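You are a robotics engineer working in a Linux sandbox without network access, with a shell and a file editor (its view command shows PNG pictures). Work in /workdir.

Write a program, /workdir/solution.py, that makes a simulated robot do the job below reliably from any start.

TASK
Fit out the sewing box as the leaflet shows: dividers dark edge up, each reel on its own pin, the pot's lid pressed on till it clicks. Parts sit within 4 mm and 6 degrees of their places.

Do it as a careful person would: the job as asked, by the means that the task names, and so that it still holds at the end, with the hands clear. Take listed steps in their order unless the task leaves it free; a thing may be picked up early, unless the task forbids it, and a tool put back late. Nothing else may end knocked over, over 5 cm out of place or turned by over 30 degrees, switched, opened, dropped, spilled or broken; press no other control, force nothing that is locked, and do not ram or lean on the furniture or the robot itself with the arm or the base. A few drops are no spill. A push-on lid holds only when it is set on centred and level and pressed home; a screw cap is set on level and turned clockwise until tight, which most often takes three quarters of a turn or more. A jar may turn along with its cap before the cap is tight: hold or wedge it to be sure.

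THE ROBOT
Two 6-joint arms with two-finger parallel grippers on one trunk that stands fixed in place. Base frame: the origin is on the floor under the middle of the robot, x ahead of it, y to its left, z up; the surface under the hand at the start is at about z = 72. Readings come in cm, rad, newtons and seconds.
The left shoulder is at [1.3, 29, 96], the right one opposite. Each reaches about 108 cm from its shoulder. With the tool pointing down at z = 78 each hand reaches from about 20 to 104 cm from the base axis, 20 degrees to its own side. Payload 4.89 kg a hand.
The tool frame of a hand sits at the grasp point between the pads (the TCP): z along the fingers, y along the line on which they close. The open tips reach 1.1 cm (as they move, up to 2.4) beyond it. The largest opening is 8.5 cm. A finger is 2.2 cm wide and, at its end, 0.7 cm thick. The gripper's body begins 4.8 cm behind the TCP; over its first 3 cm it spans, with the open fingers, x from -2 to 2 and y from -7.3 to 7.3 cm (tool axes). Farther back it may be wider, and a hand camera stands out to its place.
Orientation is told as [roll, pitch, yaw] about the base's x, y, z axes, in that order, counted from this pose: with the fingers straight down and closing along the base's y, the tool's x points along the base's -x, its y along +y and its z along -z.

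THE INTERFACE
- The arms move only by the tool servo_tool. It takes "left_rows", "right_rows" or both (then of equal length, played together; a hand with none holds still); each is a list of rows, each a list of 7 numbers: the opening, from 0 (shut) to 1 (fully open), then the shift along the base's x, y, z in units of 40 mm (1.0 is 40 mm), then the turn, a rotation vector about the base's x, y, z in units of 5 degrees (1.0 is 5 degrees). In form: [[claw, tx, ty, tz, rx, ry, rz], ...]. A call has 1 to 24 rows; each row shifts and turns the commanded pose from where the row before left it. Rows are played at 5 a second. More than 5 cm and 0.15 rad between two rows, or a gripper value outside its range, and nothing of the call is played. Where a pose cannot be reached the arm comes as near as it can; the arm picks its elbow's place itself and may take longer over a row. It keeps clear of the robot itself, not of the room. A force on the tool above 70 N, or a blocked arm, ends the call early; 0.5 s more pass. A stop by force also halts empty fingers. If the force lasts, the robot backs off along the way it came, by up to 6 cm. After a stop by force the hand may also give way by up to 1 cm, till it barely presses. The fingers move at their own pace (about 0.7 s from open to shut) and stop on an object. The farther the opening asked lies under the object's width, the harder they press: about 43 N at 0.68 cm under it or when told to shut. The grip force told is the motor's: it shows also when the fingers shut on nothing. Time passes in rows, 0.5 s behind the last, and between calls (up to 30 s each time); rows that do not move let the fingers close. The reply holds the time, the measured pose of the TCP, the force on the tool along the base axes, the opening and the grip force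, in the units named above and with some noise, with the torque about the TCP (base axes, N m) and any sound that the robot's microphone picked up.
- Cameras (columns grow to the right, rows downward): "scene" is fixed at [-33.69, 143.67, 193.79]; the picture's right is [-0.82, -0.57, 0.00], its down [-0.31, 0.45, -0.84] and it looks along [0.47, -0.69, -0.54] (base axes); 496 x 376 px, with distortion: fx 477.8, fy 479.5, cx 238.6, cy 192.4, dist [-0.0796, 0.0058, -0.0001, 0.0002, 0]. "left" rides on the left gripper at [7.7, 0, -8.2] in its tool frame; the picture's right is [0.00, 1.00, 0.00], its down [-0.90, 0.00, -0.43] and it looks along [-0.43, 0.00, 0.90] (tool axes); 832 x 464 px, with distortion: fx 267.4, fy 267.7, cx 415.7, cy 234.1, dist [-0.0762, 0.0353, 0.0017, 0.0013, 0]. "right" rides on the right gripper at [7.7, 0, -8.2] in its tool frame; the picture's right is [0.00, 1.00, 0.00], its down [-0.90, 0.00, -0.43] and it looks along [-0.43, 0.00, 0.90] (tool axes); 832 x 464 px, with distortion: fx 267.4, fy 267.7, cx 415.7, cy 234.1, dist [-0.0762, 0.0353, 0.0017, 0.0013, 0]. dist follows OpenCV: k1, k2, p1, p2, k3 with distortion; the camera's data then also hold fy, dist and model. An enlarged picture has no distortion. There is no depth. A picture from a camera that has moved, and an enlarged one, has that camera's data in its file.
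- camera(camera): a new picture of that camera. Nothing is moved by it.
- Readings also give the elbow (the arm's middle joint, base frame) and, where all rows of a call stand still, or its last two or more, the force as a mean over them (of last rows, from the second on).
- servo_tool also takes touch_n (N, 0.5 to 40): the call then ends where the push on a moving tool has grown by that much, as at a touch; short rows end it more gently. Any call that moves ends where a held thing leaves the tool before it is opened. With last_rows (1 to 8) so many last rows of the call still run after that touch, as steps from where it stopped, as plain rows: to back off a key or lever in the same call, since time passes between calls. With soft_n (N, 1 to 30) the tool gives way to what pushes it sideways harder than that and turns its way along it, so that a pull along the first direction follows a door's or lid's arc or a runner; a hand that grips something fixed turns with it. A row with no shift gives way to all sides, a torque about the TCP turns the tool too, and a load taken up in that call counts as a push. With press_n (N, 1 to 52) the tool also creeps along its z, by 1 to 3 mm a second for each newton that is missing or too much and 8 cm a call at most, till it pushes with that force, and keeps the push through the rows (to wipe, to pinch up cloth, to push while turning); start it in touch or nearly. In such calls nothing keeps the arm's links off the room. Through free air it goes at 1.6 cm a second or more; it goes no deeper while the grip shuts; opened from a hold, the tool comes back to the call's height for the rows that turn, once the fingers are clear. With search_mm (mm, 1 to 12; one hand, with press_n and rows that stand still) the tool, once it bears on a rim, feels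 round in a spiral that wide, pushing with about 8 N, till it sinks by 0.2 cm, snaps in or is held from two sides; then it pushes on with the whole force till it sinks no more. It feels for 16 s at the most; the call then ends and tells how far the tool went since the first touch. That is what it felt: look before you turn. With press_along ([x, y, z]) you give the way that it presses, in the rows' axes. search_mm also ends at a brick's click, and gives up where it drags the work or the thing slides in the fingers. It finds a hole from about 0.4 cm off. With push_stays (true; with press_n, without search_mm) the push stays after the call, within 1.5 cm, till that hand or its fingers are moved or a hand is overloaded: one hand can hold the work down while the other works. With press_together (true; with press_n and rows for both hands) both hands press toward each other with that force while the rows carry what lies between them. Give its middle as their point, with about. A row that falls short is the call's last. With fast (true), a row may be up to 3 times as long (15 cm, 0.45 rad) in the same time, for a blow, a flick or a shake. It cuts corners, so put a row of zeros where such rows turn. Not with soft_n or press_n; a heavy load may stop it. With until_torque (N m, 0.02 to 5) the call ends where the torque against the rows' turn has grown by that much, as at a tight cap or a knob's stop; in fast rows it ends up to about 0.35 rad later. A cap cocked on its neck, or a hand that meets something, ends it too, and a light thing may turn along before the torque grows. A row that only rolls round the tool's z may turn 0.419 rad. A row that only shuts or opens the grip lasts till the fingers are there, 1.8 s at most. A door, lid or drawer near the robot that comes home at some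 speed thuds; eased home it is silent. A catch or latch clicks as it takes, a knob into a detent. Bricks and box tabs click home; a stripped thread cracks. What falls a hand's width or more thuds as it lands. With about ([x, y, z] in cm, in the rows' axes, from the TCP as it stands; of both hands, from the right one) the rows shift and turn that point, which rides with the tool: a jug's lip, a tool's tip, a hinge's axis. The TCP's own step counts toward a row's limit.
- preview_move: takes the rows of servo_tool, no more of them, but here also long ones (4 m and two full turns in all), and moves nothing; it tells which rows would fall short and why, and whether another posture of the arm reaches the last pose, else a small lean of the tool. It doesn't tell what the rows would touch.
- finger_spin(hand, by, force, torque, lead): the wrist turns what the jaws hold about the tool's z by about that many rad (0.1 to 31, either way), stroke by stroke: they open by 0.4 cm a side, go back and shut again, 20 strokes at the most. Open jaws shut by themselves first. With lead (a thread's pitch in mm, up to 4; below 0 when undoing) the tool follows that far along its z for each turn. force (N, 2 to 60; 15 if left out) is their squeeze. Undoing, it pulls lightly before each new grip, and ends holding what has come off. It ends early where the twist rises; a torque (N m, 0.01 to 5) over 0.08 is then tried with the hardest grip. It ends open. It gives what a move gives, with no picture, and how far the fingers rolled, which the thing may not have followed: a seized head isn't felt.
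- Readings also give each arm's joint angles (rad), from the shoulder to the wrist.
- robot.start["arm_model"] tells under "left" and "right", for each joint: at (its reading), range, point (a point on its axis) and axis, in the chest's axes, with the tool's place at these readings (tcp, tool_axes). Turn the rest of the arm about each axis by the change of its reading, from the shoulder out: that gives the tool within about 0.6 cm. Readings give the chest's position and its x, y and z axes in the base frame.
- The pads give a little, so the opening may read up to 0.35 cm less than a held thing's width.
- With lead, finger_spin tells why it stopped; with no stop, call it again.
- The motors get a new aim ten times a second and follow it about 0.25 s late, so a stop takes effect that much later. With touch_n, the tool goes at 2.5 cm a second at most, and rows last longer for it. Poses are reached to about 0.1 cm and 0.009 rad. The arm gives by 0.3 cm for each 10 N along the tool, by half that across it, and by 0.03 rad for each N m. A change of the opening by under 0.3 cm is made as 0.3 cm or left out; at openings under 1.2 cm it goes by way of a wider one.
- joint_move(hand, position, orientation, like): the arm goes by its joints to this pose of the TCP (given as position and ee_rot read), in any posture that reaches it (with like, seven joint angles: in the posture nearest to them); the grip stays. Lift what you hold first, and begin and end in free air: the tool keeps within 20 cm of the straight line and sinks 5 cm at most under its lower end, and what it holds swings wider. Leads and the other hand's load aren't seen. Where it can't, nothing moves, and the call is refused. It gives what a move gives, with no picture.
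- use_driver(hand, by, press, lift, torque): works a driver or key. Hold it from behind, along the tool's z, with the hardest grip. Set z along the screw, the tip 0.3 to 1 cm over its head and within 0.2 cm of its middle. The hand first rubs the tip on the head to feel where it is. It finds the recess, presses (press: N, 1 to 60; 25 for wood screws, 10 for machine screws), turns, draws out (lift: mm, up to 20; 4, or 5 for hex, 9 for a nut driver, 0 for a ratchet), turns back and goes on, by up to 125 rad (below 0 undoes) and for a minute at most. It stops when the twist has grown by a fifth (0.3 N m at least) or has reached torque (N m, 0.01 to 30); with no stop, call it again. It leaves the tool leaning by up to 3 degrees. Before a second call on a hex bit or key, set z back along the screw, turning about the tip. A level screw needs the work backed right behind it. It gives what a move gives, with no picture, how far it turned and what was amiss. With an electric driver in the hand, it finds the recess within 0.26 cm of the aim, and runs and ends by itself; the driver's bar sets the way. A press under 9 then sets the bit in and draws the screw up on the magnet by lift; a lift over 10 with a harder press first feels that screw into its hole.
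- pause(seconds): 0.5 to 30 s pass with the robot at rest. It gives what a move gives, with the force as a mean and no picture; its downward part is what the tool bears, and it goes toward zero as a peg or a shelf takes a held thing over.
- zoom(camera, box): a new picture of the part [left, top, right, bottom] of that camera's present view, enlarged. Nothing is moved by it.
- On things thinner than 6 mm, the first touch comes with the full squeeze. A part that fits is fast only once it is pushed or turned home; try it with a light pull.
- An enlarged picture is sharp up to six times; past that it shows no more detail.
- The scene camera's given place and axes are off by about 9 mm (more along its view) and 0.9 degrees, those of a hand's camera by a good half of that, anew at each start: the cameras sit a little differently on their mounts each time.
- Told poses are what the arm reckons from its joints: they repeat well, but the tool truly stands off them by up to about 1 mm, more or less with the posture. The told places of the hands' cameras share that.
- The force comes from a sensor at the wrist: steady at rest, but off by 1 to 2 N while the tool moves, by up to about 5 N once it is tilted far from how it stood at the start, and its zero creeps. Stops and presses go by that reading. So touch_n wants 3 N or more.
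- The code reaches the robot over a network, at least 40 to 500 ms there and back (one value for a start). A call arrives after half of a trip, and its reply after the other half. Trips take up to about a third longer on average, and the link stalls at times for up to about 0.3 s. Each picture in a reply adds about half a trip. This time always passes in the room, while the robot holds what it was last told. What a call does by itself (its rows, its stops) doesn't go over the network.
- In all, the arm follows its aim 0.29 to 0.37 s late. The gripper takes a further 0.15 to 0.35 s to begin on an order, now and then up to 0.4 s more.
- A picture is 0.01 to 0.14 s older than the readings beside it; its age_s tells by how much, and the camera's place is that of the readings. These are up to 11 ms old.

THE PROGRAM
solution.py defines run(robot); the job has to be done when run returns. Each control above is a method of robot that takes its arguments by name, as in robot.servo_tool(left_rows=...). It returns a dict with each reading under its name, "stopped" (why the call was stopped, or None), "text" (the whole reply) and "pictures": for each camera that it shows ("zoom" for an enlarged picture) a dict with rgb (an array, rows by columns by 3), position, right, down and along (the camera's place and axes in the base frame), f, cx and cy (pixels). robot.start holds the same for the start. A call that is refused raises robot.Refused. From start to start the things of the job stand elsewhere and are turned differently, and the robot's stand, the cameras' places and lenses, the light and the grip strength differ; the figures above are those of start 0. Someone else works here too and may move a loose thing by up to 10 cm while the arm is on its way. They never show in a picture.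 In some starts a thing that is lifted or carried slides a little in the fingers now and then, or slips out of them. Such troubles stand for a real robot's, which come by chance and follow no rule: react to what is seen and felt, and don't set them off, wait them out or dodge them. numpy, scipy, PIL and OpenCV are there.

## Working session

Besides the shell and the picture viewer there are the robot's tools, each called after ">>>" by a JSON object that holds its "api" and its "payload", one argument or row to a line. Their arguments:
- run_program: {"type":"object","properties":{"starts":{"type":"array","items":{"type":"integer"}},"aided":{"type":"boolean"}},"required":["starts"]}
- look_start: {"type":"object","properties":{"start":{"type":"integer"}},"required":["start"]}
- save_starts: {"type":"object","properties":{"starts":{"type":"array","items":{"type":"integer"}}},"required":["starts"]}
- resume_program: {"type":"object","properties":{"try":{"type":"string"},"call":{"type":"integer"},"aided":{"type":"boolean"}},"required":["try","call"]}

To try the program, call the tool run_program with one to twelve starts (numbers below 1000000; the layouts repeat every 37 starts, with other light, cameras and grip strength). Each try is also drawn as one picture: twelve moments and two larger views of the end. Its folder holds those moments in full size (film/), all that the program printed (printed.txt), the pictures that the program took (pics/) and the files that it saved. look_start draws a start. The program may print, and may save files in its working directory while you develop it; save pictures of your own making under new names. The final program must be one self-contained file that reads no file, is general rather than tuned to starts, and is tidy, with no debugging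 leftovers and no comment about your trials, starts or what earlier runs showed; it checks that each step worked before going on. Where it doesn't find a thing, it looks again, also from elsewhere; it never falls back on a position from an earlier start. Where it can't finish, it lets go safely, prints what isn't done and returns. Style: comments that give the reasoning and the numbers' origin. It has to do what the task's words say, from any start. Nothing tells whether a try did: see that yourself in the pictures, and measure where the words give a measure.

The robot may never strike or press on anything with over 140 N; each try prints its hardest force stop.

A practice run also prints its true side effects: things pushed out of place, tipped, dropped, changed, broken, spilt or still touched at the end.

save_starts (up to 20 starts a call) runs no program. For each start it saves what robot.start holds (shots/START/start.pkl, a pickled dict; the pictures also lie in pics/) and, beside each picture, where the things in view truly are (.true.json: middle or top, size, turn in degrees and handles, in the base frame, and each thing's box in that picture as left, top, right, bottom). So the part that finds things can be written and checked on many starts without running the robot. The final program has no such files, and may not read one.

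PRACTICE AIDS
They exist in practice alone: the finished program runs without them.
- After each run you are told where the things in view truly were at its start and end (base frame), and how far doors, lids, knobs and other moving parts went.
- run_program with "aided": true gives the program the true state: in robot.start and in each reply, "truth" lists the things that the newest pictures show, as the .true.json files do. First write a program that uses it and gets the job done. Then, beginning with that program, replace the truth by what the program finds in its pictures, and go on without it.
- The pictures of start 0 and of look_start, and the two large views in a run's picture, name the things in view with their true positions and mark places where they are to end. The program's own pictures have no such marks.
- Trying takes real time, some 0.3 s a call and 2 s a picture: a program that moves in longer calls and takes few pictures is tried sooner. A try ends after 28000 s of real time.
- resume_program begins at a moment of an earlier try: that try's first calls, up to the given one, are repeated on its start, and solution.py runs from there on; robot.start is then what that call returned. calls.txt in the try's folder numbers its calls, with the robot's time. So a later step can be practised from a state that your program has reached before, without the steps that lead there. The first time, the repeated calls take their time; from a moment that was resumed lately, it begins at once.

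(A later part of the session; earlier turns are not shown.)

```bash
cd /workdir && cat src/f_hand.py src/z_shim.py build.sh dev.py ed.py sm.sh lg.sh
```

```text
# --------------------------------------------------------------------------- an arm

OPEN = 8.52  # the opening that a gripper value of 1 gives
STILL = (np.zeros(3), np.zeros(3))


class Trouble(Exception):
    """A step did not work out. The caller looks at what there is and tries anew."""


class Hand:
    """One arm with its gripper and its camera. `T` is the tool's measured pose."""

    def __init__(self, robot, name):
        self.robot, self.name = robot, name
        model = robot.start["arm_model"][name]
        points, axes = np.array(model["point"]), np.array(model["axis"])
        self.base = points[0] + robot.start["chest position"]
        self.span = norm(np.cross(points[[3, 4]] - points[[1, 3]], axes[1])).sum()
        self.offset = (points[5] - points[0]) @ axes[1]
        self.knuckle = abs((points[6] - points[5]) @ axes[5])
        self.length = abs((model["tcp"] - points[5]) @ axes[6])
        self.asked, self.sounds = OPEN, []
        self.read(robot.start)
        self.lens = robot.start["pictures"][name]
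        self.mount = inverse(self.T) @ told_camera(self.lens)
        # These are found by Job.calibrate.
        self.correction, self.gains, self.table, self.calibrated = np.eye(4), np.ones(3), TABLE, False

    def read(self, reply):
        self.T = pose(reply[self.name + "_position"])
        self.T[:3, :3] = Rotation.from_euler("xyz", reply[self.name + "_ee_rot"]).as_matrix() @ np.diag([-1, 1, -1])
        self.opening = reply[self.name + "_opening"]
        self.force = np.array(reply[self.name + "_wrist_force"])
        self.torque = np.array(reply[self.name + "_wrist_torque"])
        self.sounds += [text for text in reply["text"].splitlines() if text.startswith("heard")]
        return reply["stopped"]

    def bearing(self, T):
        """The direction of the upright plane in which the arm bends, and the wrist as seen from the base."""
        wrist = T[:3, 3] - self.length * T[:3, 2] - self.base
        return np.arctan2(wrist[1], wrist[0]) - np.arcsin(np.clip(self.offset / norm(wrist[:2]), -1, 1)), wrist

    def roll(self, T):
        return wrap(heading_of(T) - self.bearing(T)[0])

    def reaches(self, T):
        """Whether the elbow stays short of straight and of folded (12 cm), and the wrist of its stops (3.05 rad)."""
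        bearing, wrist = self.bearing(T)
        side = np.array([-np.sin(bearing), np.cos(bearing), 0])
        knuckle = np.cross(T[:3, 2], side)
        stretch = norm(wrist - self.offset * side - self.knuckle * knuckle / norm(knuckle))
        return 14 < stretch < self.span - 1.5 and abs(self.roll(T)) < 2.7

    def rows(self, steps):
        """(shift, turn) steps in the servo tool's units of 4 cm and 5 degrees."""
        claw = min(max(self.asked / OPEN, 0), 1)
        return {self.name + "_rows": [[float(x) for x in (claw, *(shift / 4), *(np.degrees(turn) / 5))] for shift, turn in steps]}

    def play(self, steps, **options):
        """Plays the steps, 24 to a call. Returns why it stopped early."""
        for k in range(0, len(steps), 24):
            stopped = self.read(self.robot.servo_tool(**self.rows(steps[k:k + 24]), **options))
            if stopped:
                return stopped
        return None

    def path(self, goals, pace):
        """Steps along straight lines; the tool rolls the way round that avoids the wrist's stops."""
        steps = []
        for A, B in zip([self.T, *goals], goals):
            first, last = (self.bearing(T)[0] + self.roll(T) for T in (A, B))
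            tilt = turn_between(pose(turn=-UP * first) @ A, pose(turn=-UP * last) @ B)
            shift = B[:3, 3] - A[:3, 3]
            n = int(max(norm(shift) / pace, np.hypot(last - first, norm(tilt)) / min(pace / 15, 0.08 + pace / 70))) + 1
            stages = [pose(turn=UP * (first + (last - first) * t)) @ pose(turn=tilt * t) for t in np.linspace(0, 1, n + 1)]
            steps += [(shift / n, turn_between(a, b)) for a, b in zip(stages, stages[1:])]
        return steps

    def can_go(self, *goals):
        """Asks the robot, which also knows where the arm would meet its own body."""
        if not all(self.reaches(T) for T in goals):
            return False
        steps = next(steps for steps in (self.path(goals, pace) for pace in (15, 40, 400)) if len(steps) <= 24)
        try:
            return "would fall short" not in self.robot.preview_move(**self.rows(steps))["text"]
        except self.robot.Refused:
            return False

    def go(self, *goals, pace=3.0):
        """Moves through free air and makes sure that it got there."""
        for legs in (goals, goals[-1:]):
            stopped = self.play(self.path(legs, pace) + [STILL])
            if stopped:
                raise Trouble(f"the {self.name} arm was stopped: {stopped}")
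            if norm((self.T - goals[-1])[:3, 3]) < 0.3:
                return
        raise Trouble(f"the {self.name} arm did not get to its goal")

    def feel(self, *goals, force=5.0, pace=0.2):
        """Moves slowly and stops at a touch; returns whether it met something."""
        return self.play(self.path(goals, pace), touch_n=force) is not None

    def settle(self, goal, tolerance=0.035):
        """Works off what friction in the joints leaves over; a gain under 1 keeps that from hunting."""
        for _ in range(6):
            shift, turn = (goal - self.T)[:3, 3], turn_between(self.T, goal)
            if norm(shift[:2]) < tolerance and abs(shift[2]) < 0.08 and abs(turn).max() < 0.007:
                return
            self.play([(0.7 * shift, 0.6 * turn * (abs(turn) > 0.004))])
            tolerance += 0.005

    def jaws(self, width):
        self.asked = width
        self.play([STILL, STILL])

    def view_pose(self, point, heading, lean, distance):
        """The pose that shows `point` 14 degrees off the camera's axis, where the fingers do not hide it."""
        T = tool_pose((0, 0, 0), heading, lean)
        sight = distance * np.array([0, -np.sin(rad(14)), np.cos(rad(14))])
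        return shifted(T, point - apply(T @ self.mount, sight))

    def look(self, points=None, margin=1.0):
        """A picture, enlarged so that it just holds the points with a margin in cm."""
        size = np.array(self.lens["rgb"].shape[1::-1])
        low, high = np.zeros(2), size
        if points is not None:
            q = apply(inverse(self.T @ self.mount @ self.correction), points)
            scale, centre = self.lens["f"] / np.maximum(q[:, 2:], 1), [self.lens["cx"], self.lens["cy"]]
            low = np.clip(((q[:, :2] - margin) * scale).min(axis=0) + centre, 0, size)
            high = np.clip(((q[:, :2] + margin) * scale).max(axis=0) + centre, 0, size)
        half = size / 2 * np.clip(((high - low) / size).max(), 1 / 6, 1)
        middle = np.clip((low + high) / 2, half, size - half)
        reply = self.robot.zoom(camera=self.name, box=[int(x) for x in (*(middle - half), *(middle + half))])
        picture = reply["pictures"]["zoom"]
        self.T = told_camera(picture) @ inverse(self.mount)
        return View(picture, self.correction, self.gains, self.T, self.opening)


# ---- DEV SHIM
import pickle, inspect, time as _time
np.set_printoptions(precision=2, suppress=True, linewidth=200)
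_REC = []; _LOG = open('log.txt', 'w'); _S = dict(t=0, depth=0, truth=None, calls=0, job=None)
def _log(*a): print('%5.0f c%-4d' % (_S['t'], _S['calls']) + '  ' * _S['depth'], *a, file=_LOG, flush=True)
def _p(T): return '%s%s' % (T[:3, 3].round(2), np.degrees(Rotation.from_matrix(T[:3, :3]).as_euler('xyz')).round(1))
class _Robot:
    def __init__(s, r): s.r = r; s.start = r.start; s.Refused = r.Refused
    def __getattr__(s, n):
        def f(**k):
            _S['calls'] += 1
            r = getattr(s.r, n)(**k); _S['t'] = r.get('time', _S['t']); _S['reply'] = r
            for l in r['text'].splitlines():
                if l.startswith('heard') or 'out of reach' in l: _log('!', l[:200])
                elif 'fall short' in l: _log('preview', l[:150])
            if r.get('stopped') and 'as much as' not in r['stopped']: _log('! STOP', r['stopped'])
            return r
        return f
def _wrap(cls, name, after=None, before=True):
    f = getattr(cls, name)
    def g(s, *a, **k):
        if before: _log(name, *[x.name for x in a if hasattr(x, 'name')])
        _S['depth'] += before
        try: r = f(s, *a, **k)
        except Trouble as e:
            if not getattr(e, 'told', 0): _log('! TROUBLE', e); e.told = 1
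            raise
        finally: _S['depth'] -= before
        if after: after(s, r, *a, **k)
        return r
    setattr(cls, name, g)
def _look(h, v, *a, **k):
    r = _S['reply']; j = _S['job']; part = getattr(j, 'part', None)
    tag = [f.function for f in inspect.stack(0) if f.function not in ('g', '_look', '<listcomp>')][0]
    _REC.append(dict(tag=tag, part=part and part.name, hand=h.name, T=h.T, opening=h.opening, truth=r.get('truth'), corr=h.correction, gains=h.gains, table=h.table, box=j.box, held=j.held, call=_S['calls'],
        parts={p.name: (p.seat, p.pose, p.fitted) for p in j.parts}, pic={k: x for k, x in r['pictures']['zoom'].items() if k != 'rgb'}))
    _log('look', len(_REC) - 1, tag)
def _state(h):
    j = _S['job']
    return 'F%s M%s op %.2f ' % (h.force, h.torque, h.opening) + (_p(inverse(j.box @ j.part.seat) @ h.T @ j.held) if j.held is not None else 'z %.2f' % (h.T[2, 3] - h.table))
_fit, _track = fit, track
def fit(views, shape, start, *a, **k):
    T, s = _fit(views, shape, start, *a, **k)
    if inspect.stack(0)[1].function != 'track': _log('fit', 'box' if shape.radius > 13 else 'part', '%.2f' % s, _p(inverse(start) @ T))
    return T, s
def track(views, kind, start, *a, **k):
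    q, T = _track(views, kind, start, *a, **k)
    if not any(f.function.startswith('locate') for f in inspect.stack(0)[1:4]): _log('track', 'box' if kind.shape.radius > 13 else 'part', '%.2f' % q, _p(inverse(start) @ T))
    return q, T
def _loc(f):
    def locate(views, kind, *a, **k):
        F = sorted(f(views, kind, *a, **k), key=lambda s: -s[0])
        if F and F[0][0] > .4 or kind.shape.radius > 13: _log('locate', next((p.name for p in _S['job'].parts if p.kind is kind), 'box'), *['%.2f%s' % (q, T[:3, 3].round(1)) for q, T in F[:4] if q > .35])
        return F
    return locate
locate, locate_box = _loc(locate), _loc(locate_box)
_wrap(Hand, 'look', _look, False)
_wrap(Hand, 'feel', lambda h, r, *a, **k: _log('feel', r, k, _state(h)), False)
_wrap(Hand, 'settle', lambda h, r, *a, **k: _log('settle', _state(h)), False)
_wrap(Hand, 'jaws', lambda h, r, *a, **k: _log('jaws', a, _state(h)), False)
_wrap(Job, 'calibrate', lambda j, r, *a: _log('calibrated', j.hand.name, _p(j.hand.correction), 'box', _p(j.box), j.hand.gains))
_wrap(Job, 'measure_held', lambda j, r, *a, **k: _log('held', _p(j.held), _state(j.hand)), False)
_wrap(Job, 'plan', lambda j, r, *a, **k: _log('plan', j.hand.name, _p(r)), False)
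for _n in 'find_box survey take line_up lower lower_lid square_up wiggle lower_divider check_seat press_lid recover fit_part inspect stand_up press_down'.split():
    if hasattr(Job, _n): _wrap(Job, _n)
_wrap(Job, '__init__', lambda j, r, *a: _S.update(job=j), False)
_run = run
def run(robot):
    t0 = _time.process_time()
    try: _run(_Robot(robot))
    finally: pickle.dump(_REC, open('rec.pkl', 'wb')); _log('cpu', _time.process_time() - t0)
#!/bin/sh
cd /workdir
if [ "$1" = final ]; then cat src/[a-k]_*.py > solution.py; else cat src/[a-k]_*.py src/z_shim.py > solution.py; fi
python -m py_compile solution.py && wc -l solution.py
import glob
for f in sorted(glob.glob('/workdir/src/[a-k]_*.py')):exec(compile(open(f).read(),f,'exec'))
from data import *
import time,sys
from scipy.optimize import least_squares
np.set_printoptions(precision=3,suppress=True,linewidth=170)
def mkview(r,corr=np.eye(4),gains=np.ones(3)):
    p=dict(r['pic']);p['rgb']=rgb(r)
    if 'dist' in p:
        K=np.array([[p['f'],0,p['cx']],[0,p['fy'],p['cy']],[0,0,1]]);K2=K.copy();K2[1,1]=p['f']
        p['rgb']=cv2.undistort(p['rgb'],K,np.array(p['dist']),None,K2)
    v=View(p,corr,gains,r['T'],r['opening']);v.raw=p['rgb'];v.rec=r;return v
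def tp(t):return pose([*t['centre'][:2],t['foot_top_z'][0]],UP*rad(t['yaw']))
def truth(r,name):return [tp(t) for t in r['truth'] if t['name']==name]
def draw(v,things,others=(),k=1,crop=None):
    im=cv2.resize(v.raw,None,fx=k,fy=k,interpolation=cv2.INTER_CUBIC);allp=[]
    for i,(sh,T) in enumerate(things):
        P,n,m,w=v.match(sh,T,list(others)+[t for j,t in enumerate(things) if j!=i],.08)[:4]
        for p,e in zip(v.project(P),m):
            q=((p+.5)*k-.5);allp.append(q)
            cv2.circle(im,tuple(int(x) for x in np.round(q*8)),8,(0,255,0) if abs(e)<.04 else (255,0,255),-1,cv2.LINE_AA,3)
    if crop and allp:
        a=np.array(allp);c=(a.min(0)+a.max(0))/2;s=crop/(np.ptp(a,axis=0).max()*1.3+10)
        im=cv2.warpAffine(im,np.array([[s,0,crop/2-s*c[0]],[0,s,crop/2-s*c[1]]]),(crop,crop))
    return im[::-1,::-1].copy()
def save(ims,cols=2,name='a'):
    h=max(i.shape[0] for i in ims);w=max(i.shape[1] for i in ims)
    W=np.zeros((h*((len(ims)+cols-1)//cols),w*cols,3),np.uint8)
    for k,i in enumerate(ims):W[h*(k//cols):h*(k//cols)+i.shape[0],w*(k%cols):w*(k%cols)+i.shape[1]]=i
    cv2.imwrite(f'/workdir/pics/{name}.png',W[...,::-1])
class Dims:
    def __init__(s,sh):
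        s.sh=sh;s.rows={};s.sid=np.concatenate([[i]*len(q.edges) for i,q in enumerate(sh.solids)]).astype(int);s.cnt=np.zeros((len(sh.edges),2))
    def add(s,v,T,others=(),reach=.12):
        P,N,M,W,I=v.match(s.sh,T,others,reach);N=N@T[:3,:3];P=apply(inverse(T),P)
        for p,n,m,i in zip(P,N,M,I):
            s.cnt[i]+=[1,abs(m)<.05]
            if not np.isfinite(m):continue
            e=s.sh.edges[i];so=s.sh.solids[s.sid[i]];r=np.zeros(6)
            if len(so.planes)==6:
                for q in(e[6:9],e[9:12]):
                    k=abs(q).argmax();r[2*k+(q[k]>0)]=n[k]
            else:
                c=so.corners.mean(0);rd=(p-c)*[1,1,0];rd/=norm(rd);z0,z1=so.corners[:,2].min(),so.corners[:,2].max();t=np.clip((p[2]-z0)/(z1-z0),0,1)
                r[:2]=n[:2];r[2]=(1-t)*(n@rd);r[3]=t*(n@rd)
                if e[11]:r[4+(e[11]>0)]=n[2]
            s.rows.setdefault(s.sid[i],[]).append([*r,m])
    def show(s):
        for i,r in sorted(s.rows.items()):
            r=np.array(r);x=least_squares(lambda x:np.r_[r[:,:6]@x+r[:,6],x*.7],np.zeros(6),loss='cauchy',f_scale=.03).x
            so=s.sh.solids[i];c=so.corners;k=s.cnt[s.sid==i].sum(0)
            if len(so.planes)==6:base=np.c_[c.min(0),c.max(0)].ravel()
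            else:m=c.mean(0);base=np.r_[m[:2],norm((c[0]-m)[:2]),norm((c[-1]-m)[:2]),c[0,2],c[-1,2]]
            print(i,'B' if len(so.planes)==6 else 'R',(base+x).round(2),len(r),round(k[1]/k[0],2))

if os.path.exists('/workdir/pics/a.png'):os.remove('/workdir/pics/a.png')
PARTS={p.name:p for p in leaflet()}
def rv(r):return mkview(r,r['corr'],r['gains'])
TN={'pincushion':'pincushion block','thimble':'brass thimble','lid':'button pot lid'}
def tname(n):return TN.get(n,n.split(' ',1)[1] if 'divider' in n else n.replace('reel','cotton reel'))
def scene(r,but=None):
    th=[(BOX.shape,r['box'])] if r['box'] is not None else []
    for n,(seat,X,F) in r['parts'].items():
        sh=PARTS[n].kind.shape
        if n==but:continue
        if n==r['part'] and r['held'] is not None:th.append((sh,r['T']@r['held']))
        elif F is not None:th.append((sh,r['box']@F))
        elif X is not None:th.append((sh,X))
    return th
def label(im,t):im=im.copy();cv2.putText(im,str(t),(3,16),0,.55,(0,0,0),3);cv2.putText(im,str(t),(3,16),0,.55,(255,255,255),1);return im
def sub(f,a,b,n=1):
    f='/workdir/src/'+f if not f.startswith('/') else f
    s=open(f).read();assert s.count(a)>=1,('missing',f,a[:60]);assert n==0 or s.count(a)==n,('many',f,a[:60],s.count(a));open(f,'w').write(s.replace(a,b))
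def between(f,a,b,new):
    f='/workdir/src/'+f if not f.startswith('/') else f
    s=open(f).read();i=s.index(a);j=s.index(b,i+1) if b else len(s);open(f,'w').write(s[:i]+new+s[j:])
#!/bin/sh
for r in /workdir/runs/$1*; do echo ${r##*_} $(grep -E "fit_part|line_up|wiggle|recover" $r/log.txt | awk '/fit_part/{printf " %s",substr($4,1,3)} /line_up/{printf "|"} /wiggle/{printf "~"} /recover/{printf "R"}' | tr ' ' '\n' | grep -vE '^...\|$'); done
grep -H '!' /workdir/runs/$1*/log.txt | grep -v 'heard: snap' | sed -E 's/ +/ /g; s/.*runs.[0-9]+_//; s/.log.txt//' | cut -c1-160
#!/bin/sh
# lg.sh run from to
sed -n "/$2/,/$3/p" /workdir/runs/$1/log.txt | sed -E 's/ +/ /g; s/\[ /[/g; s/ \]/]/g; s/-?0\. /0 /g; s/-?0\.\]/0]/g; s/([[ -])0\./\1./g; s/\{.force.: ([0-9]+), .pace.: [0-9.]+\}/f\1/; s/^ [0-9]+ //'
```

```bash
cd /workdir && sed -n 1,330p src/g_job.py
```

```text
# --------------------------------------------------------------------------- the job

TRAY_OFFSET = 27  # from the middle of the box to that of a tray set down beside it
CLEAR = 7.5  # over the table nothing stands higher than the pincushion in the box, 6.6 cm


@dataclass(eq=False)
class Part:
    name: str
    kind: Kind
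    seat: np.ndarray  # where it belongs, in the box's frame
    side: int  # the side of the box on which it is looked for first
    pose: np.ndarray = None  # where it was last seen while loose
    fitted: np.ndarray = None  # where it sits in the box's frame, once that has been checked
    avoid: list = field(default_factory=list)  # headings from which taking it has failed


def leaflet():
    """The parts and their places, in the leaflet's order."""
    def seat(column, row, z=FLOOR, yaw=np.pi / 2):
        return pose((column * PITCH_X, row * PITCH_Y, z), UP * yaw)

    parts = [Part(f"{name} long divider", LONG, seat(0, row, yaw=0), -1) for name, row in (("back", 0.5), ("front", -0.5))]
    parts += [Part(f"{name} short divider", SHORT, seat(column, 0), -1) for name, column in (("left", -0.5), ("right", 0.5))]
    for row, colours in ((1, ("red", "orange", "yellow")), (0, ("green", "blue", "purple"))):
        parts += [Part(f"{colour} reel", reel_kind(colour), seat(k - 1, row), 1) for k, colour in enumerate(colours)]
    return parts + [Part("pincushion", CUSHION, seat(-0.996, -0.995), 1), Part("button pot", POT, seat(0, -1), 1),
                    Part("thimble", THIMBLE, seat(1, -1, PEG_TOP - 2.0), 1), Part("lid", LID, seat(0, -1, 4.45), 1)]


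def twins(kind, T):
    """All the poses in which the thing looks as it does at T."""
    return [T @ pose(turn=UP * a) for a in np.arange(0, 6.28, kind.period or rad(15))]


def grip_pose(kind, lean):
    """The tool's pose in the part's frame. The pads, 1.1 cm to each side, are centred on what they cover."""
    lowest = kind.clear + 1.1 * abs(np.sin(lean))
    middle = (lowest + min(kind.height, 4.4)) / 2
    return tool_pose((kind.grip_x, 0, middle), 0, lean) @ pose(UP * ((middle - lowest) / np.cos(lean) - tip_reach(kind.width)))


def deviation(kind, T, seat):
    """How far a part's middle is from its place, and by what angle it is off."""
    angle = min(norm(turn_between(X, seat)) for X in twins(kind, T)) if kind.period else np.arccos(min(T[:3, 2] @ seat[:3, 2], 1))
    return norm(apply(T - seat, kind.shape.middle)), angle


class Job:
    def __init__(self, robot):
        self.hands = [Hand(robot, name) for name in ("left", "right")]
        self.hand = self.hands[0]  # the one at work; the other is parked
        self.parts = leaflet()
        self.pot = next(p for p in self.parts if p.kind is POT)
        self.box = None
        self.held = None  # the pose, in the tool's frame, of the part in the fingers

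    # ---- getting about

    @property
    def forward(self):
        return yaw_of(self.box) + np.pi / 2

    def contents(self, but=None):
        return [(p.kind.shape, self.box @ p.fitted) for p in self.parts if p is not but and p.fitted is not None]

    def things(self, but=None):
        loose = [(p.kind.shape, p.pose) for p in self.parts if p is not but and p.pose is not None]
        return [(BOX.shape, self.box), *self.contents(but), *loose]

    def route(self, goal):
        """Up, across and down, with the fingertips (2.5 cm under the TCP) above everything."""
        lowest = self.hand.table + CLEAR + 2.5
        return [*(at_height(T, max(T[2, 3], lowest)) for T in (self.hand.T, goal)), goal]

    def travel(self, goal):
        self.hand.go(*self.route(goal))

    def park(self, hand):
        """Out to its own side, clear of the other arm and higher than the leaflet (27 cm)."""
        height = hand.table + 36
        rest = tool_pose((hand.base[0] + 40, hand.base[1] + 8 * np.sign(hand.base[1]), height), 0)
        rise = at_height(hand.T, height)
        for _ in range(10):
            if not hand.reaches(rise):
                rise = shifted(rise, 0.1 * (rest - rise)[:3, 3])
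        hand.go(at_height(hand.T, max(hand.T[2, 3], hand.table + CLEAR + 2.5)), rise, rest, pace=4)

    def use(self, hand):
        if hand is not self.hand:
            self.park(self.hand)
            self.hand = hand
        if not hand.calibrated:
            self.calibrate()

    def nearest_hand(self, point):
        return min(self.hands, key=lambda hand: norm((point - hand.base)[:2]) - 10 * (hand is self.hand))

    def view_from(self, point, turn, lean, distance):
        """Moves the camera over a point, leaning more or less where the reach wants that."""
        hand = self.hand
        for extra in (0, 10, -10, 20, -20, 30):
            goal = hand.view_pose(point, self.forward + rad(turn), rad(lean + extra), distance)
            if -25 <= lean + extra <= 45 and hand.can_go(*self.route(goal)):
                hand.asked = OPEN
                self.travel(goal)
                return True
        return False

    # ---- the box

    def find_box(self):
        """Looks out from the parking places, first ahead and then to the sides."""
        for turn in (0, -0.7, 0.7):
            found = []
            for hand in self.hands:
                self.park(hand)
                heading = turn * np.sign(hand.base[1])
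                hand.go(tool_pose(hand.T[:3, 3], heading))
                ahead = pose(hand.T[:3, 3] + (15 * np.cos(heading), 15 * np.sin(heading), 0))
                found += locate_box(hand.look(), BOX, at_height(ahead, hand.table), 55)
            quality, T = best_of(found)
            if quality > SEEN:
                self.box = T
                self.use(self.nearest_hand(apply(T, (-TRAY_OFFSET, 0, 0))))
                return
        raise Trouble("the box is not in sight")

    def calibrate(self):
        """Finds how the camera truly sits on the hand: from all sides it must see the box in one place.

        Turning about the vertical shows its sideways errors, and leaning shows those along the tool.
        """
        hand, sightings, tints = self.hand, [], []
        rim = BOX.paint[0][1][::8]
        table = np.vstack([line((-10, y, 0), (10, y, 0), 20) for y in (-13, -12, -11, 11, 12, 13)])

        def misfit(x):
            box, correction = pose(x[:3], UP * x[3]), pose(x[4:7], x[7:])
            gaps = [apply(told @ correction @ seen - box, rim).ravel() / 0.05 for told, seen in sightings]
            # The mounts are stated to be off by about 0.5 cm and 0.5 degrees.
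            return np.concatenate([*gaps, x[4:7] / 0.5, x[7:] / 0.01, [(x[2] - TABLE) / 0.3]])

        gap = np.inf
        for turn, lean, distance in ((0, 5, 32), (0, 30, 22), (70, 10, 25), (0, -15, 24), (-70, 10, 25), (-30, 25, 22), (30, 25, 22)):
            if len(sightings) == 5 or not self.view_from(apply(self.box, UP * 2.5), turn, lean, distance):
                continue
            view = hand.look(apply(self.box, BOX.shape.corners), 1 if sightings else 6)
            T = self.spot_box(view, depth=1.8)
            T, share = fit([view], self.filled_box.shape, T, [1, 1, 1, 0.03, 0.03, 0.03], (), (0.3, 0.2, 0.12, 0.08, 0.06))
            if share > SEEN:
                sightings.append((view.told, inverse(view.camera) @ T))
                tints.append(view.colours(apply(T, table), [(BOX.shape, T)]) / hand.gains)
                x = least_squares(misfit, np.r_[T[:3, 3], yaw_of(T), np.zeros(6)], x_scale="jac").x
                self.box, hand.correction, hand.table = pose(x[:3], UP * x[3]), pose(x[4:7], x[7:]), x[2]
                gap = 0.05 * abs(misfit(x)[:-7]).max()
        if len(sightings) < 3 or gap > 0.25:
            raise Trouble(f"the {hand.name} camera's views of the box do not agree")
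        tints = np.vstack(tints)
        hand.gains = np.clip(TABLE_TINT / np.median(tints / (tints[:, :1] + 1e-3), axis=0), 0.85, 1.15)
        hand.calibrated = True

    @property
    def filled_box(self):
        return replace(BOX, shape=BOX.shape.holding([(p.kind.shape, p.fitted) for p in self.parts if p.fitted is not None]))

    def spot_box(self, view, depth=0.0):
        """Searches 14 cm round the box's last place. Once parts are in, it is known which way round it is."""
        kind = self.filled_box
        found = locate_box(view, kind, at_height(self.box, self.hand.table), 14, self.in_hand(), depth)
        quality, T = best_of(s for s in found if not kind.shape.load or s[1][:3, 0] @ self.box[:3, 0] > 0)
        return T if quality > 0.3 else self.box

    def check_box(self, view):
        """Measures the box anew. It is light, and gives way a little at each part."""
        def refit(T):
            _, T = track([view], kind, T, self.in_hand(), 0.4)
            return fit([view], kind.shape, T, [0.2, 0.2, 0.1, 0.002, 0.002, 0.02], self.in_hand(), (0.08, 0.06))[::-1]

        kind = self.filled_box
        share, T = refit(self.box)
        # Moved by just one compartment, it would still show two thirds of its edges in place.
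        if share < 0.72:
            share, T = best_of([(share, T), refit(T), refit(self.spot_box(view))])
        if share < SEEN:
            raise Trouble("the box is not where it was")
        self.box = pose(apply(T, UP * RIM) - UP * RIM, UP * yaw_of(T))

    def in_hand(self):
        return [] if self.held is None else [(self.part.kind.shape, self.hand.T @ self.held)]

    # ---- finding and taking a part

    def survey(self, point, turn=0, reach=14):
        """Looks at a patch of the table from two places and notes all the loose parts on it."""
        self.use(self.nearest_hand(point))
        hand, rest = self.hand, pose((*point[:2], self.hand.table + TRAY_FLOOR), UP * self.forward)
        patch = apply(rest, [(x, y, z) for x in (-reach, reach) for y in (-reach, reach) for z in (0, 3)])
        views = [hand.look(patch, 0) for lean in (0, 25) if self.view_from(rest[:3, 3], turn, lean, 2.2 * reach)]
        waiting = [p for p in self.parts if p.fitted is None]
        for part in waiting:
            if views and part.pose is not None and norm((part.pose - rest)[:2, 3]) < reach + 2:
                part.pose = None
        kinds = dict.fromkeys(p.kind for p in waiting if p.pose is None)
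        found = [(*sighting, kind) for kind in kinds
                 for sighting in locate(views, kind, rest, reach + 2, (hand.table, rest[2, 3]), self.things(), 4 if kind in (*DIVIDERS, THIMBLE) else 2)]
        # The surest sightings claim their room first; long dividers before the short ones that would fit into them.
        for quality, T, kind in sorted(found, key=lambda s: -s[0] - 0.1 * (s[2] is LONG)):
            part = next((p for p in waiting if p.kind is kind and p.pose is None), None)
            if part and quality > SEEN and not overlaps(kind.shape, T, self.things()):
                part.pose = self.set_down(T)

    def set_down(self, T):
        """Levels a measured pose on the table or a tray, whichever is nearer."""
        z = min(self.hand.table, self.hand.table + TRAY_FLOOR, key=lambda z: abs(z - T[2, 3]))
        return pose((*T[:2, 3], z), UP * yaw_of(T))

    def find(self, part, hint):
        """Searches where it was last, on its side of the box, and then all round."""
        def beside(x, y):
            return apply(self.box, (x * part.side, y, 0))

        searches = [] if hint is None else [(hint, 0, 14), (hint, 40, 18)]
        searches += [(beside(TRAY_OFFSET, 2), 0, 14), (beside(TRAY_OFFSET, 2), -40, 18)]
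        searches += [(beside(x, y), 0, 16) for x, y in ((45, 2), (27, -16), (0, -16), (-27, 2))]
        for search in searches:
            if part.pose is None:
                self.survey(*search)
        if part.pose is None:
            raise Trouble("it is not in sight")

    def best_twin(self, hand, part, T, grip, opening, heading, avoid=()):
        """Of the like poses of a part, the one at which a grip has room and is reached; and its cost."""
        obstacles = np.vstack([apply(X, np.vstack([shape.edges[:, :3], shape.corners, shape.filling])) for shape, X in self.things(part)])
        obstacles = obstacles[norm(obstacles - T[:3, 3]) < 10]
        gripper, options = gripper_shape(opening), [(np.inf, T)]
        for X in twins(part.kind, T):
            tool = X @ grip
            if hand.reaches(tool) and hand.reaches(shifted(tool, UP * (CLEAR + 1))):
                clash = gripper.depth(apply(inverse(tool), obstacles)).max(initial=-0.15) + 0.15
                cost = abs(wrap(heading_of(tool) - heading)) + 5 * clash
                cost += 2 * sum(abs(wrap(heading_of(tool) - failed)) < 0.6 for failed in avoid)
                options.append((cost, X))
        return min(options, key=lambda option: option[0])

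    def plan(self, part):
        """Chooses the hand and the grip: upright if the reach allows, else leaning."""
        options = []
        for hand, lean in itertools.product(self.hands, rad([0, 5, 10, 15, 20, -10])):
            grip = grip_pose(part.kind, lean)
            # Facing the back of the box keeps the camera away from the leaflet.
            putting, seat = self.best_twin(hand, part, self.box @ part.seat, grip, part.kind.width + 0.5, self.forward - 0.1)
            taking, source = self.best_twin(hand, part, part.pose, grip, part.kind.width + 1.2, yaw_of(seat), part.avoid)
            cost = taking + putting + 2 * abs(lean) + 0.8 * (hand is not self.hand)
            options.append((cost, hand, grip, source, inverse(self.box) @ seat))
        cost, hand, grip, source, seat = min(options, key=lambda option: option[0])
        if cost == np.inf:
            raise Trouble("no hand reaches both it and its place")
        part.pose, part.seat = source, seat
        self.use(hand)
        return grip

    def recheck(self, part, reach):
        """A close look at a loose part. Returns how far it is from where it was thought to be."""
        view = self.hand.look(apply(part.pose, part.kind.shape.corners), reach + 0.5)
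        quality, T = track([view], part.kind, self.set_down(part.pose), self.things(part), reach)
        before, part.pose = part.pose, self.set_down(T)
        if quality < SEEN - 0.1:
            part.pose = None
            raise Trouble("it is no longer where it was")
        return norm(apply(part.pose - before, part.kind.shape.corners)[:, :2]).max()

    def take(self, part):
        kind = part.kind
        for _ in range(3):
            grip, hand = self.plan(part), self.hand
            hand.asked = min(kind.width + 3.5, OPEN)
            self.travel(at_height(part.pose @ grip, hand.table + CLEAR + 2.5))
            if self.recheck(part, 1.0) < 0.6:
                break
        goal = part.pose @ grip
        hand.asked = kind.width + 1.2
        hand.go(at_height(goal, hand.T[2, 3]))
        hand.settle(at_height(goal, hand.T[2, 3]), 0.06)
        if hand.feel(goal, force=5, pace=0.4) and hand.T[2, 3] > goal[2, 3] + 0.3:
            part.avoid.append(heading_of(goal))
            raise Trouble("the fingers met something on their way down")
        if self.recheck(part, 0.5) > 0.35:
            raise Trouble("it has been moved")
        self.held = inverse(hand.T) @ part.pose
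        hand.jaws(kind.width - 0.6)
        self.check_grip(part)
        self.source, part.pose = part.pose, None
        hand.go(shifted(hand.T, UP * 1.5), pace=0.6)

    def check_grip(self, part):
        if abs(self.hand.opening - part.kind.width) > 0.3:
            raise Trouble("it is not in the fingers")

    # ---- putting a part in

    def over_seat(self, part, height, aside=0.0):
        """The tool pose that holds the part over its place, with its foot at this height over the table."""
        return self.box @ at_height(part.seat, height) @ pose((aside, 0, 0)) @ inverse(self.held)

    def slanted(self, part, height, along, slant, nudge):
        """The tool pose that has the part's near edge at this height, and the rest of it higher."""
        level = shifted(self.box @ at_height(part.seat, height) @ pose((along, 0, 0)), nudge)
        edge = apply(level, (part.kind.shape.corners[:, 0].min(), 0, 0))
        return turned(level, edge, -level[:3, 1] * rad(slant)) @ inverse(self.held)

    def measure_held(self, part, squared=False):
        """Measures the box and the part in the fingers from one camera pose, so that the camera's errors cancel."""
        hand, shape = self.hand, part.kind.shape
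        self.check_grip(part)
        wide = hand.look(apply(self.box, BOX.shape.corners))
        points = apply(hand.T @ self.held, shape.edges[shape.edges[:, 0] < (-3.5 if part.kind in DIVIDERS else 2.5), :3])
        if part.kind is LID:
            points = np.vstack([points, apply(self.box @ self.pot.fitted, POT.shape.corners)])
        close = hand.look(points, 1.5 if part.kind in DIVIDERS else 1.0)
        best, share = fit_held(close, part.kind, hand.T @ self.held, squared)
        if share < 0.3:
            raise Trouble("it cannot be made out in the fingers")
        self.held = inverse(hand.T) @ best
        self.check_box(wide)
        if part.kind is LID:
            # The pot has 3 mm of play in its compartment, and the lid goes where the pot is.
            others = self.things(self.pot) + self.in_hand()
```

```bash
cd /workdir && sed -n '331,$p' src/g_job.py
```

```text
            T = slide([close], POT.shape, [self.box @ self.pot.seat], grid((0.15, 0.35), 0.05, self.box[:3, :2].T), others)
            T, share = fit([close], POT.shape, T, [0.1, 0.1, 0.01, 0.002, 0.002, 0.002], others, (0.1, 0.07))
            if share > SEEN:
                self.pot.fitted = inverse(self.box) @ T

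    def line_up(self, part):
        """Carries the part over its place and down to 1.5 cm above it, looking after each move."""
        hand, kind = self.hand, part.kind
        for _ in range(4):
            goal = self.over_seat(part, kind.entry + 1.5, kind.aside)
            high = shifted(goal, UP * (CLEAR - 1 - kind.entry))
            hand.go(at_height(hand.T, high[2, 3]), high, pace=2.5)
            if hand.feel(goal, force=5, pace=0.4):
                hand.go(shifted(hand.T, UP * 1.0), pace=0.5)
            self.measure_held(part)
            goal = self.over_seat(part, kind.entry + 1.5, kind.aside)
            if norm((goal - hand.T)[:2, 3]) < 0.6 and norm(turn_between(hand.T, goal)) < 0.06:
                return
        raise Trouble("it does not come to rest over its place")

    def gap(self, part):
        """How far the held part's foot is above its seat."""
        return (self.hand.T @ self.held - self.box @ part.seat)[2, 3]

    def square_up(self, part, offset):
        """Set down on the rim beside its place, a part levels itself in the fingers and shows its true height."""
        hand, kind = self.hand, part.kind
        start = shifted(self.over_seat(part, kind.entry + 0.5), offset)
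        hand.feel(at_height(start, hand.T[2, 3]), start, pace=0.3)
        if not hand.feel(shifted(start, -UP * 1.6), force=10, pace=0.12):
            raise Trouble("it did not come down on the rim")
        T = hand.T @ self.held
        self.held = inverse(hand.T) @ pose((*T[:2, 3], self.box[2, 3] + kind.entry), UP * yaw_of(T))
        hand.go(shifted(hand.T, UP * 1.0), self.over_seat(part, kind.entry + 1.2, kind.aside), pace=0.7)
        self.measure_held(part, squared=True)

    def wiggle(self, way):
        """Shifts to and fro under a light push, which frees a part that friction holds on a lead-in."""
        steps = [(k * way, STILL[1]) for k in (1, 0, -1, -1, 0, 1, 0, 0)]
        self.hand.play(steps, press_n=4, press_along=[0, 0, -1])

    def lower(self, part, nudge):
        """Straight down over a pin or into a compartment."""
        hand = self.hand
        start = shifted(self.over_seat(part, part.kind.entry + 0.35), nudge)
        hand.feel(start)
        hand.settle(start)
        end = shifted(hand.T, -UP * (self.gap(part) + 0.3))
        if not hand.feel(shifted(hand.T, -UP * 0.8), force=4, pace=0.1):
            hand.feel(end, force=5, pace=0.2)

    def lower_divider(self, part, nudge):
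        """A divider has 0.4 mm of play at each end and no lead-in there, so it goes in one end first."""
        hand = self.hand
        self.square_up(part, -self.box[:3, :2] @ np.sign(part.seat[:2, 3].round(1)))
        start = self.slanted(part, RIM + 0.3, 0.13, 2, nudge)
        hand.feel(shifted(start, UP * 0.3), start, pace=0.3)
        hand.settle(start)
        if hand.feel(shifted(start, -UP * 0.6), force=4, pace=0.1):
            return
        # With the near end pressed against its wall, the far end has all the play to itself.
        hand.feel(self.slanted(part, RIM - 0.3, -0.15, 2, nudge), self.slanted(part, RIM - 1.0, -0.25, 2, nudge), force=8, pace=0.1)
        hand.feel(self.slanted(part, RIM - 1.1, -0.12, 0, nudge), force=6, pace=0.1)
        for swing in (0.12, 0.2, 0):
            hand.feel(shifted(hand.T, -UP * (self.gap(part) + 0.5)), force=9, pace=0.15)
            # Half way down, the notches of crossing dividers meet.
            if not swing or not part.kind.seated < self.gap(part) < 1.5:
                return
            self.wiggle(swing * (self.box @ part.seat)[:3, 0])

    def lower_lid(self, part, nudge):
        """The lid has 0.5 mm of play and no lead-in. Its near edge is hooked over the pot first, and centres it."""
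        def over_pot():
            return (self.box @ (self.pot.fitted - part.seat))[:3, 3] * (1, 1, 0)

        hand, rim = self.hand, part.kind.entry
        self.square_up(part, over_pot() + 0.4 * hand.T[:3, 1])
        nudge = nudge + over_pot()
        start = self.slanted(part, rim + 0.3, -0.35, 12, nudge)
        hand.go(shifted(start, UP * 0.3), start, pace=0.7)
        hand.settle(start)
        if hand.feel(shifted(start, -UP * 0.6), force=4, pace=0.1):
            return
        hand.feel(self.slanted(part, rim - 0.3, 0.3, 12, nudge), force=4, pace=0.1)
        hand.feel(self.slanted(part, rim - 0.3, 0.3, 0, nudge), force=4, pace=0.25)
        # On its way down it takes the pot back to the middle of the compartment.
        hand.feel(self.over_seat(part, rim - 0.5), self.over_seat(part, rim - 1.1), force=5, pace=0.1)

    def put_in(self, part):
        hand = self.hand
        lower = self.lower_divider if part.kind in DIVIDERS else self.lower_lid if part.kind is LID else self.lower
        for x, y in ((0, 0), (0, 0), (0.1, 0.1), (-0.1, -0.1), (0.1, -0.1), (-0.1, 0.1)):
            self.line_up(part)
            lower(part, self.box[:3, :2] @ (x, y))
            self.check_grip(part)
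            if self.gap(part) < part.kind.seated:
                part.pose = hand.T @ self.held
                self.let_go()
                return
        raise Trouble("it does not go into its place")

    def let_go(self):
        """Opens no wider than a compartment allows, and rises clear."""
        hand, self.held = self.hand, None
        hand.jaws(hand.opening + 0.55)
        hand.play(hand.path([at_height(hand.T, max(hand.T[2, 3], hand.table + CLEAR + 3.5))], 1.0) + [STILL])

    def check_seat(self, part):
        """Looks whether the part sits where it should: well within the task's 4 mm and 6 degrees."""
        hand, kind = self.hand, part.kind
        hand.jaws(OPEN)
        view = hand.look(apply(self.box, BOX.shape.corners))
        part.pose, part.fitted = None, part.seat
        self.check_box(view)
        seat = self.box @ part.seat
        T, share = fit([view], kind.shape, seat, [0.15, 0.15, 0.1, 0.01, 0.02, 0.02], self.things(part), (0.3, 0.2, 0.1, 0.07))
        off, angle = deviation(kind, T, seat)
        if share < 0.4 or off > 0.3 or angle > rad(3):
            print(f"CHECK {part.name} {share:.2f} {off:.2f} {np.degrees(angle):.1f}")
        else:
            part.fitted = inverse(self.box) @ T

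    def press_lid(self, part):
        """Presses on the lid's middle with both fingertips, harder each time, till it clicks."""
        hand = self.hand
        hand.jaws(1.5)
        top = apply(self.box @ part.fitted, UP * (LID.height + tip_reach(1.5)))
        goal = tool_pose(top, self.forward)
        self.travel(shifted(goal, UP * 1.5))
        hand.feel(shifted(goal, -UP * 0.5), force=4, pace=0.12)
        for force in (15, 25, 35, 45, 52):
            if not self.clicked():
                hand.play([STILL] * 6, press_n=force)
        hand.feel(shifted(hand.T, UP * 0.5), force=40)
        self.let_go()
        if not self.clicked():
            raise Trouble("it did not click")

    def clicked(self):
        return any("snap" in sound or "click" in sound for sound in self.hand.sounds)

    def recover(self, part):
        """After a trouble: a part that is still held goes back to where it was taken; the hand rises clear."""
        hand = self.hand
        if self.held is not None and part.pose is None and abs(hand.opening - part.kind.width) < 0.3:
            back = self.source @ inverse(self.held)
            high = shifted(back, UP * CLEAR)
            hand.go(at_height(hand.T, high[2, 3]), high, pace=2.5)
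            hand.settle(high)
            hand.feel(shifted(back, -UP * 0.5), pace=0.3)
            part.pose = self.source
        self.let_go()

    def fit_part(self, part):
        self.part, hint = part, None
        for _ in range(4):
            try:
                self.find(part, hint)
                self.take(part)
                self.hand.sounds.clear()
                self.put_in(part)
                self.check_seat(part)
                if part.kind is LID:
                    self.press_lid(part)
                return True
            except Trouble as trouble:
                print(f"{part.name}: {trouble}")
                hint = self.hand.T[:3, 3]
                self.recover(part)
        return False

    def work(self):
        self.find_box()
        for part in self.parts:
            if not self.fit_part(part):
                break
        self.view_from(apply(self.box, UP * 2.5), 0, 5, 26)
        self.hand.look(apply(self.box, BOX.shape.corners))


def run(robot):
    Job(robot).work()
```

```bash
cd /workdir && cat runs/014_start18/log.txt | sed -E 's/ +/ /g' | cut -c1-200 | head -70; cat runs/014_start18/printed.txt | head -20; cat exp_drop.py drops.py data.py show.py
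```

```text
 0 c0 find_box
 5 c3 look 0 find_box
 5 c3 locate box
 12 c6 look 1 find_box
 12 c6 locate box 0.82[ 50.5 -44. 72.4] 0.63[ 50.5 -44. 72.4]
 16 c7 calibrate
 19 c10 look 2 calibrate
 19 c10 locate box 0.89[ 50.6 -44.1 72.5] 0.75[ 50.6 -44.1 72.5]
 19 c10 fit box 0.89 [-0. -0.02 0.03][-0.4 0.2 0. ]
 23 c13 look 3 calibrate
 23 c13 locate box 0.88[ 50.7 -44.3 72.3] 0.67[ 50.7 -44.3 72.3]
 23 c13 fit box 0.88 [ 0. 0. -0.][-0. 0.1 0. ]
 28 c16 look 4 calibrate
 28 c16 locate box 0.91[ 50.5 -44.1 72. ] 0.73[ 50.5 -44.1 72. ] 0.35[ 48.1 -46.7 71.9]
 28 c16 fit box 0.91 [ 0. -0. 0.][-0.2 0. 0. ]
 33 c19 look 5 calibrate
 33 c19 locate box 0.88[ 50.6 -44.2 72. ] 0.69[ 50.6 -44.2 72. ]
 33 c19 fit box 0.88 [-0. -0. -0.][-0.1 0. -0. ]
 38 c22 look 6 calibrate
 38 c22 locate box 0.90[ 50.5 -44.2 72. ] 0.72[ 50.5 -44.2 72. ] 0.36[ 48. -46.8 72. ]
 38 c22 fit box 0.90 [ 0. -0. -0.][-0.1 -0.1 -0. ]
 38 c22 calibrated right [-0.03 -0.55 0.46][-0.5 -0.1 -0.5] box [ 50.57 -44.2 71.98][ 0. 0. -135.1] [1. 0.98 0.97]
 38 c22 survey
 43 c25 look 7 survey
 45 c28 look 8 survey
 45 c28 locate back long divider 0.92[ 69.5 -25. 72.4] 0.80[ 75.7 -31.2 72.5] 0.55[ 66.4 -21.8 72.5] 0.52[ 66.4 -21.8 72.5]
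 45 c28 locate left short divider 0.99[ 66.4 -21.8 72.5] 0.95[ 72.6 -28.1 72.4] 0.74[ 71.2 -23.3 72.5] 0.74[ 71.2 -23.3 72.5]
 45 c28 locate thimble 0.47[ 73.1 -34.2 72.5] 0.45[ 79.1 -26.8 72.5] 0.44[ 71.3 -34.5 72.5] 0.44[ 73.2 -34.4 72. ]
 45 c28 take back long divider
 45 c28 plan right [-1.55 0. 3.53][180. 0. 180.]
 60 c30 look 9 recheck
 60 c30 track part 0.99 [ 0.04 -0.01 0.01][ 0. -0. -0.]
 64 c33 settle F[ 0.8 -0.1 0.1] M[0. 0.12 0. ] op 1.73 z 9.95
 68 c34 feel False {'force': 5, 'pace': 0.4} F[ 0.5 -0.5 0. ] M[ 0.05 0.08 -0.01] op 1.73 z 4.14
 68 c35 look 10 recheck
 68 c35 track part 0.93 [-0.04 -0.02 0.01][ 0. -0. -0.]
 70 c36 jaws (-0.09999999999999998,) F[ 0.8 -0.5 0.3] M[ 0.06 0.11 -0.01] op 0.47 [-27.05 -2.95 -0.47][ 0.1 0.1 -0.1]
 76 c39 jaws (8.52,) F[ 0.5 0.3 -0.3] M[-0.04 0.08 0. ] op 8.51 z 11.65
 80 c42 look 11 _work
 82 c45 look 12 _work
 86 c48 look 13 _work
 86 c48 take front long divider
 86 c48 plan right [-1.55 0. 3.53][180. 0. 180.]
 94 c51 look 14 recheck
 94 c51 track part 0.98 [-0.02 -0.04 0.05][ 0. -0.1 -0.1]
 98 c54 settle F[ 0.5 -0.6 0.4] M[ 0.06 0.07 -0.01] op 1.73 z 9.91
 102 c55 feel False {'force': 5, 'pace': 0.4} F[ 0.4 -0.2 0.9] M[-0.02 0.04 0. ] op 1.73 z 4.01
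 102 c56 look 15 recheck
 102 c56 track part 0.98 [ 0.01 -0.01 0.02][-0. -0. 0.]
 104 c57 jaws (-0.09999999999999998,) F[ 0.4 -0.3 0.9] M[0.01 0.04 0. ] op 0.47 [-27.04 11.25 -0.5 ][ 0.1 0.1 -0. ]
 112 c60 jaws (8.52,) F[ 0.9 0.5 -0.3] M[-0.1 0.12 -0.01] op 8.51 z 11.51
 116 c63 look 16 _work
 118 c66 look 17 _work
 122 c69 look 18 _work
 122 c69 take left short divider
 122 c69 plan right [-0. 0. 3.53][180. 0. 180.]
 130 c72 look 19 recheck
 130 c72 track part 0.99 [ 0.06 -0.02 0.01][ 0. 0. -0.1]
 131 c73 settle F[-0.2 0. 0.5] M[-0.03 -0.04 0. ] op 1.73 z 10.09
 135 c74 feel False {'force': 5, 'pace': 0.4} F[0.7 0.1 0.7] M[-0.02 0.09 0.01] op 1.73 z 3.99
 135 c75 look 20 recheck
 135 c75 track part 0.99 [-0.03 0.02 0.08][ 0. -0. 0.1]
 137 c76 jaws (-0.09999999999999998,) F[0.5 0.1 0.5] M[-0.02 0.07 0. ] op 0.47 [-4.63 23.47 -0.5 ][ 0.1 0.1 -90. ]
 143 c79 jaws (8.52,) F[ 0.4 0.5 -0.2] M[-0.09 0.07 0. ] op 8.51 z 11.47
 147 c82 look 21 _work
 149 c85 look 22 _work
 153 c88 look 23 _work
 153 c88 take right short divider
 153 c88 plan right [-0. 0. 3.53][180. 0. 180.]
 161 c91 look 24 recheck

def _work(self):
    self.find_box()
    rng = np.random.default_rng(int(abs(self.hands[0].lens['f'] * 1000 + self.box[0, 3] * 100)))
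    for k, part in enumerate(self.parts):
        if part.kind is POT or k in SKIP: continue
        if k in FIT: self.fit_part(part); continue
        self.part = part
        try:
            if k in (0, 4): self.find(part, None)
            if part.pose is None: continue
            self.take(part); hand = self.hand
            high = self.over_seat(part, CLEAR + .5); up = at_height(hand.T, high[2, 3])
            a = hand.path([up], 2.5); steps = hand.path([up, high], 2.5); n = len(steps) - len(a)
            m = len(a) + (int(rng.integers(-1, 2)) if rng.random() < .5 else int(rng.integers(0, n - 2)))
            rows = hand.rows(steps[:m + 5][:24])
            for r in list(rows.values())[0][m:]: r[0] = (part.kind.width + .6) / OPEN
            hand.read(hand.robot.servo_tool(**rows)); self.held = None; hand.jaws(OPEN)
            point = hand.T[:3, 3] - 2 * steps[-1][0]; point[2] = hand.table + 2
            d = 32 if part.kind in DIVIDERS else 26
            for turn, lean in ((0, 0), (0, 25), (-70 * part.side, 10)):
                if self.view_from(point, turn, lean, d): hand.look(point + np.array([(x, y, 0) for x in (-1, 1) for y in (-1, 1)]) @ self.box[:3, :3].T * d * .4, 0)
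        except Trouble:
            self.held = None; self.let_go()
Job.work = _work
from dev import *
def cases():
    C=[]
    for run in sorted(glob.glob('/workdir/runs/01[45]_*')):
        R=load(run)
        for name,g in itertools.groupby([r for r in R if r['tag']=='_work'],lambda r:r['part']):
            g=list(g);v=rv(g[0]);ray=v.camera[:3,:3]@np.r_[(v.size/2-v.centre)/v.focal,1];pt=v.eye+ray*(74-v.eye[2])/ray[2]
            ts=[t for r in g for t in r['truth'] if t['name']==tname(name)]
            C.append(dict(run=run[-11:],name=name,recs=g,point=pt,truth=min(ts,key=lambda t:norm(t['centre']-pt),default=None),all=ts))
    return C
def crop(v,c,w,px=200,im=None):
    p=v.project(np.array(c));s=px/(w*v.focal/v.local(np.array(c))[2])
    return cv2.warpAffine(v.raw if im is None else im,np.array([[s,0,px/2-s*p[0]],[0,s,px/2-s*p[1]]]),(px,px))[::-1,::-1]
if __name__=='__main__':
    ims=[]
    for i,c in enumerate(cases()):
        t=c['truth'];v=rv(c['recs'][0])
        ims.append(label(crop(v,t['centre'] if t else c['point'],26 if 'div' in c['name'] else 13,180),f"{i} {c['name'][:3]} {t and t['tilt']} d{norm(t['centre']-c['point']) if t else -1:.0f}"))
    save(ims,10)
import pickle,glob,json,numpy as np,cv2,os
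def load(run):
    R=pickle.load(open(run+'/rec.pkl','rb'))
    F=sorted((f for f in glob.glob(run+'/pics/*.png') if not os.path.basename(f).startswith('000_')),key=lambda f:int(os.path.basename(f).split('_')[0]))
    if len(F)!=len(R):print('count',run,len(F),len(R))
    for r,f in zip(R,F):r['file']=f
    return R
def rgb(r):return cv2.imread(r['file'])[...,::-1].copy()
from dev import *
R=load('runs/'+sys.argv[1]);ims=[]
for a in sys.argv[2:]:
    r=R[int(a.rstrip('r'))];v=rv(r);ims.append(label(v.raw[::-1,::-1] if a[-1]=='r' else draw(v,scene(r)),f"{a} {r['tag']} {r['part']}"))
save(ims)
```

```bash
cd /workdir && cat runs/014_start18/log.txt | sed -E 's/ +/ /g' | cut -c1-200 | sed -n '71,130p'; ls runs/014_start18; cat runs/014_start18/calls.txt | sed -n '100,125p' | cut -c1-200
```

```text
 161 c91 track part 0.96 [-0.01 -0.02 0.03][ 0. -0. -0.2]
 164 c93 settle F[ 0.3 -0.1 0.8] M[-0.03 0.03 0. ] op 1.67 z 10.15
 168 c94 feel False {'force': 5, 'pace': 0.4} F[ 0.3 -0.3 0.3] M[0.03 0.03 0.01] op 1.67 z 4.06
 168 c95 look 25 recheck
 168 c95 track part 1.00 [-0.01 -0.03 0.08][ 0. -0. 0.1]
 170 c96 jaws (-0.09999999999999998,) F[ 0.3 -0.4 0.3] M[0.05 0.03 0.01] op 0.47 [ 4.13 30.53 -0.52][ 0.1 0.1 -90. ]
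 176 c99 jaws (8.52,) F[ 0.6 0.2 -0.2] M[-0.04 0.07 -0.01] op 8.51 z 11.57
 179 c102 look 26 _work
 182 c105 look 27 _work
 185 c108 look 28 _work
 185 c108 survey
 190 c111 look 29 survey
 194 c114 ! right hand out of reach, approached as far as the arm can: row 1 (row 1: the arm would meet the robot's body; short by 0.3 cm and 0.017 rad)
 194 c114 ! TROUBLE the right arm did not get to its goal
 195 c115 jaws (9.06,) F[0.4 0.2 0.4] M[-0.04 0.05 -0.02] op 8.51 z 21.17
 196 c116 cpu 21.113087264999997
calls.txt
film
film.png
log.txt
pics
printed.txt
rec.pkl
solution.py
100 176.1 s preview_move
101 179.1 s servo_tool
102 179.2 s zoom
103 179.4 s preview_move
104 181.6 s servo_tool
105 181.7 s zoom
106 181.8 s preview_move
107 185.4 s servo_tool
108 185.5 s zoom
109 185.7 s preview_move
110 190.1 s servo_tool
111 190.2 s zoom
112 190.3 s preview_move
113 192.5 s servo_tool
114 193.5 s servo_tool
115 194.7 s servo_tool
116 195.9 s servo_tool
```

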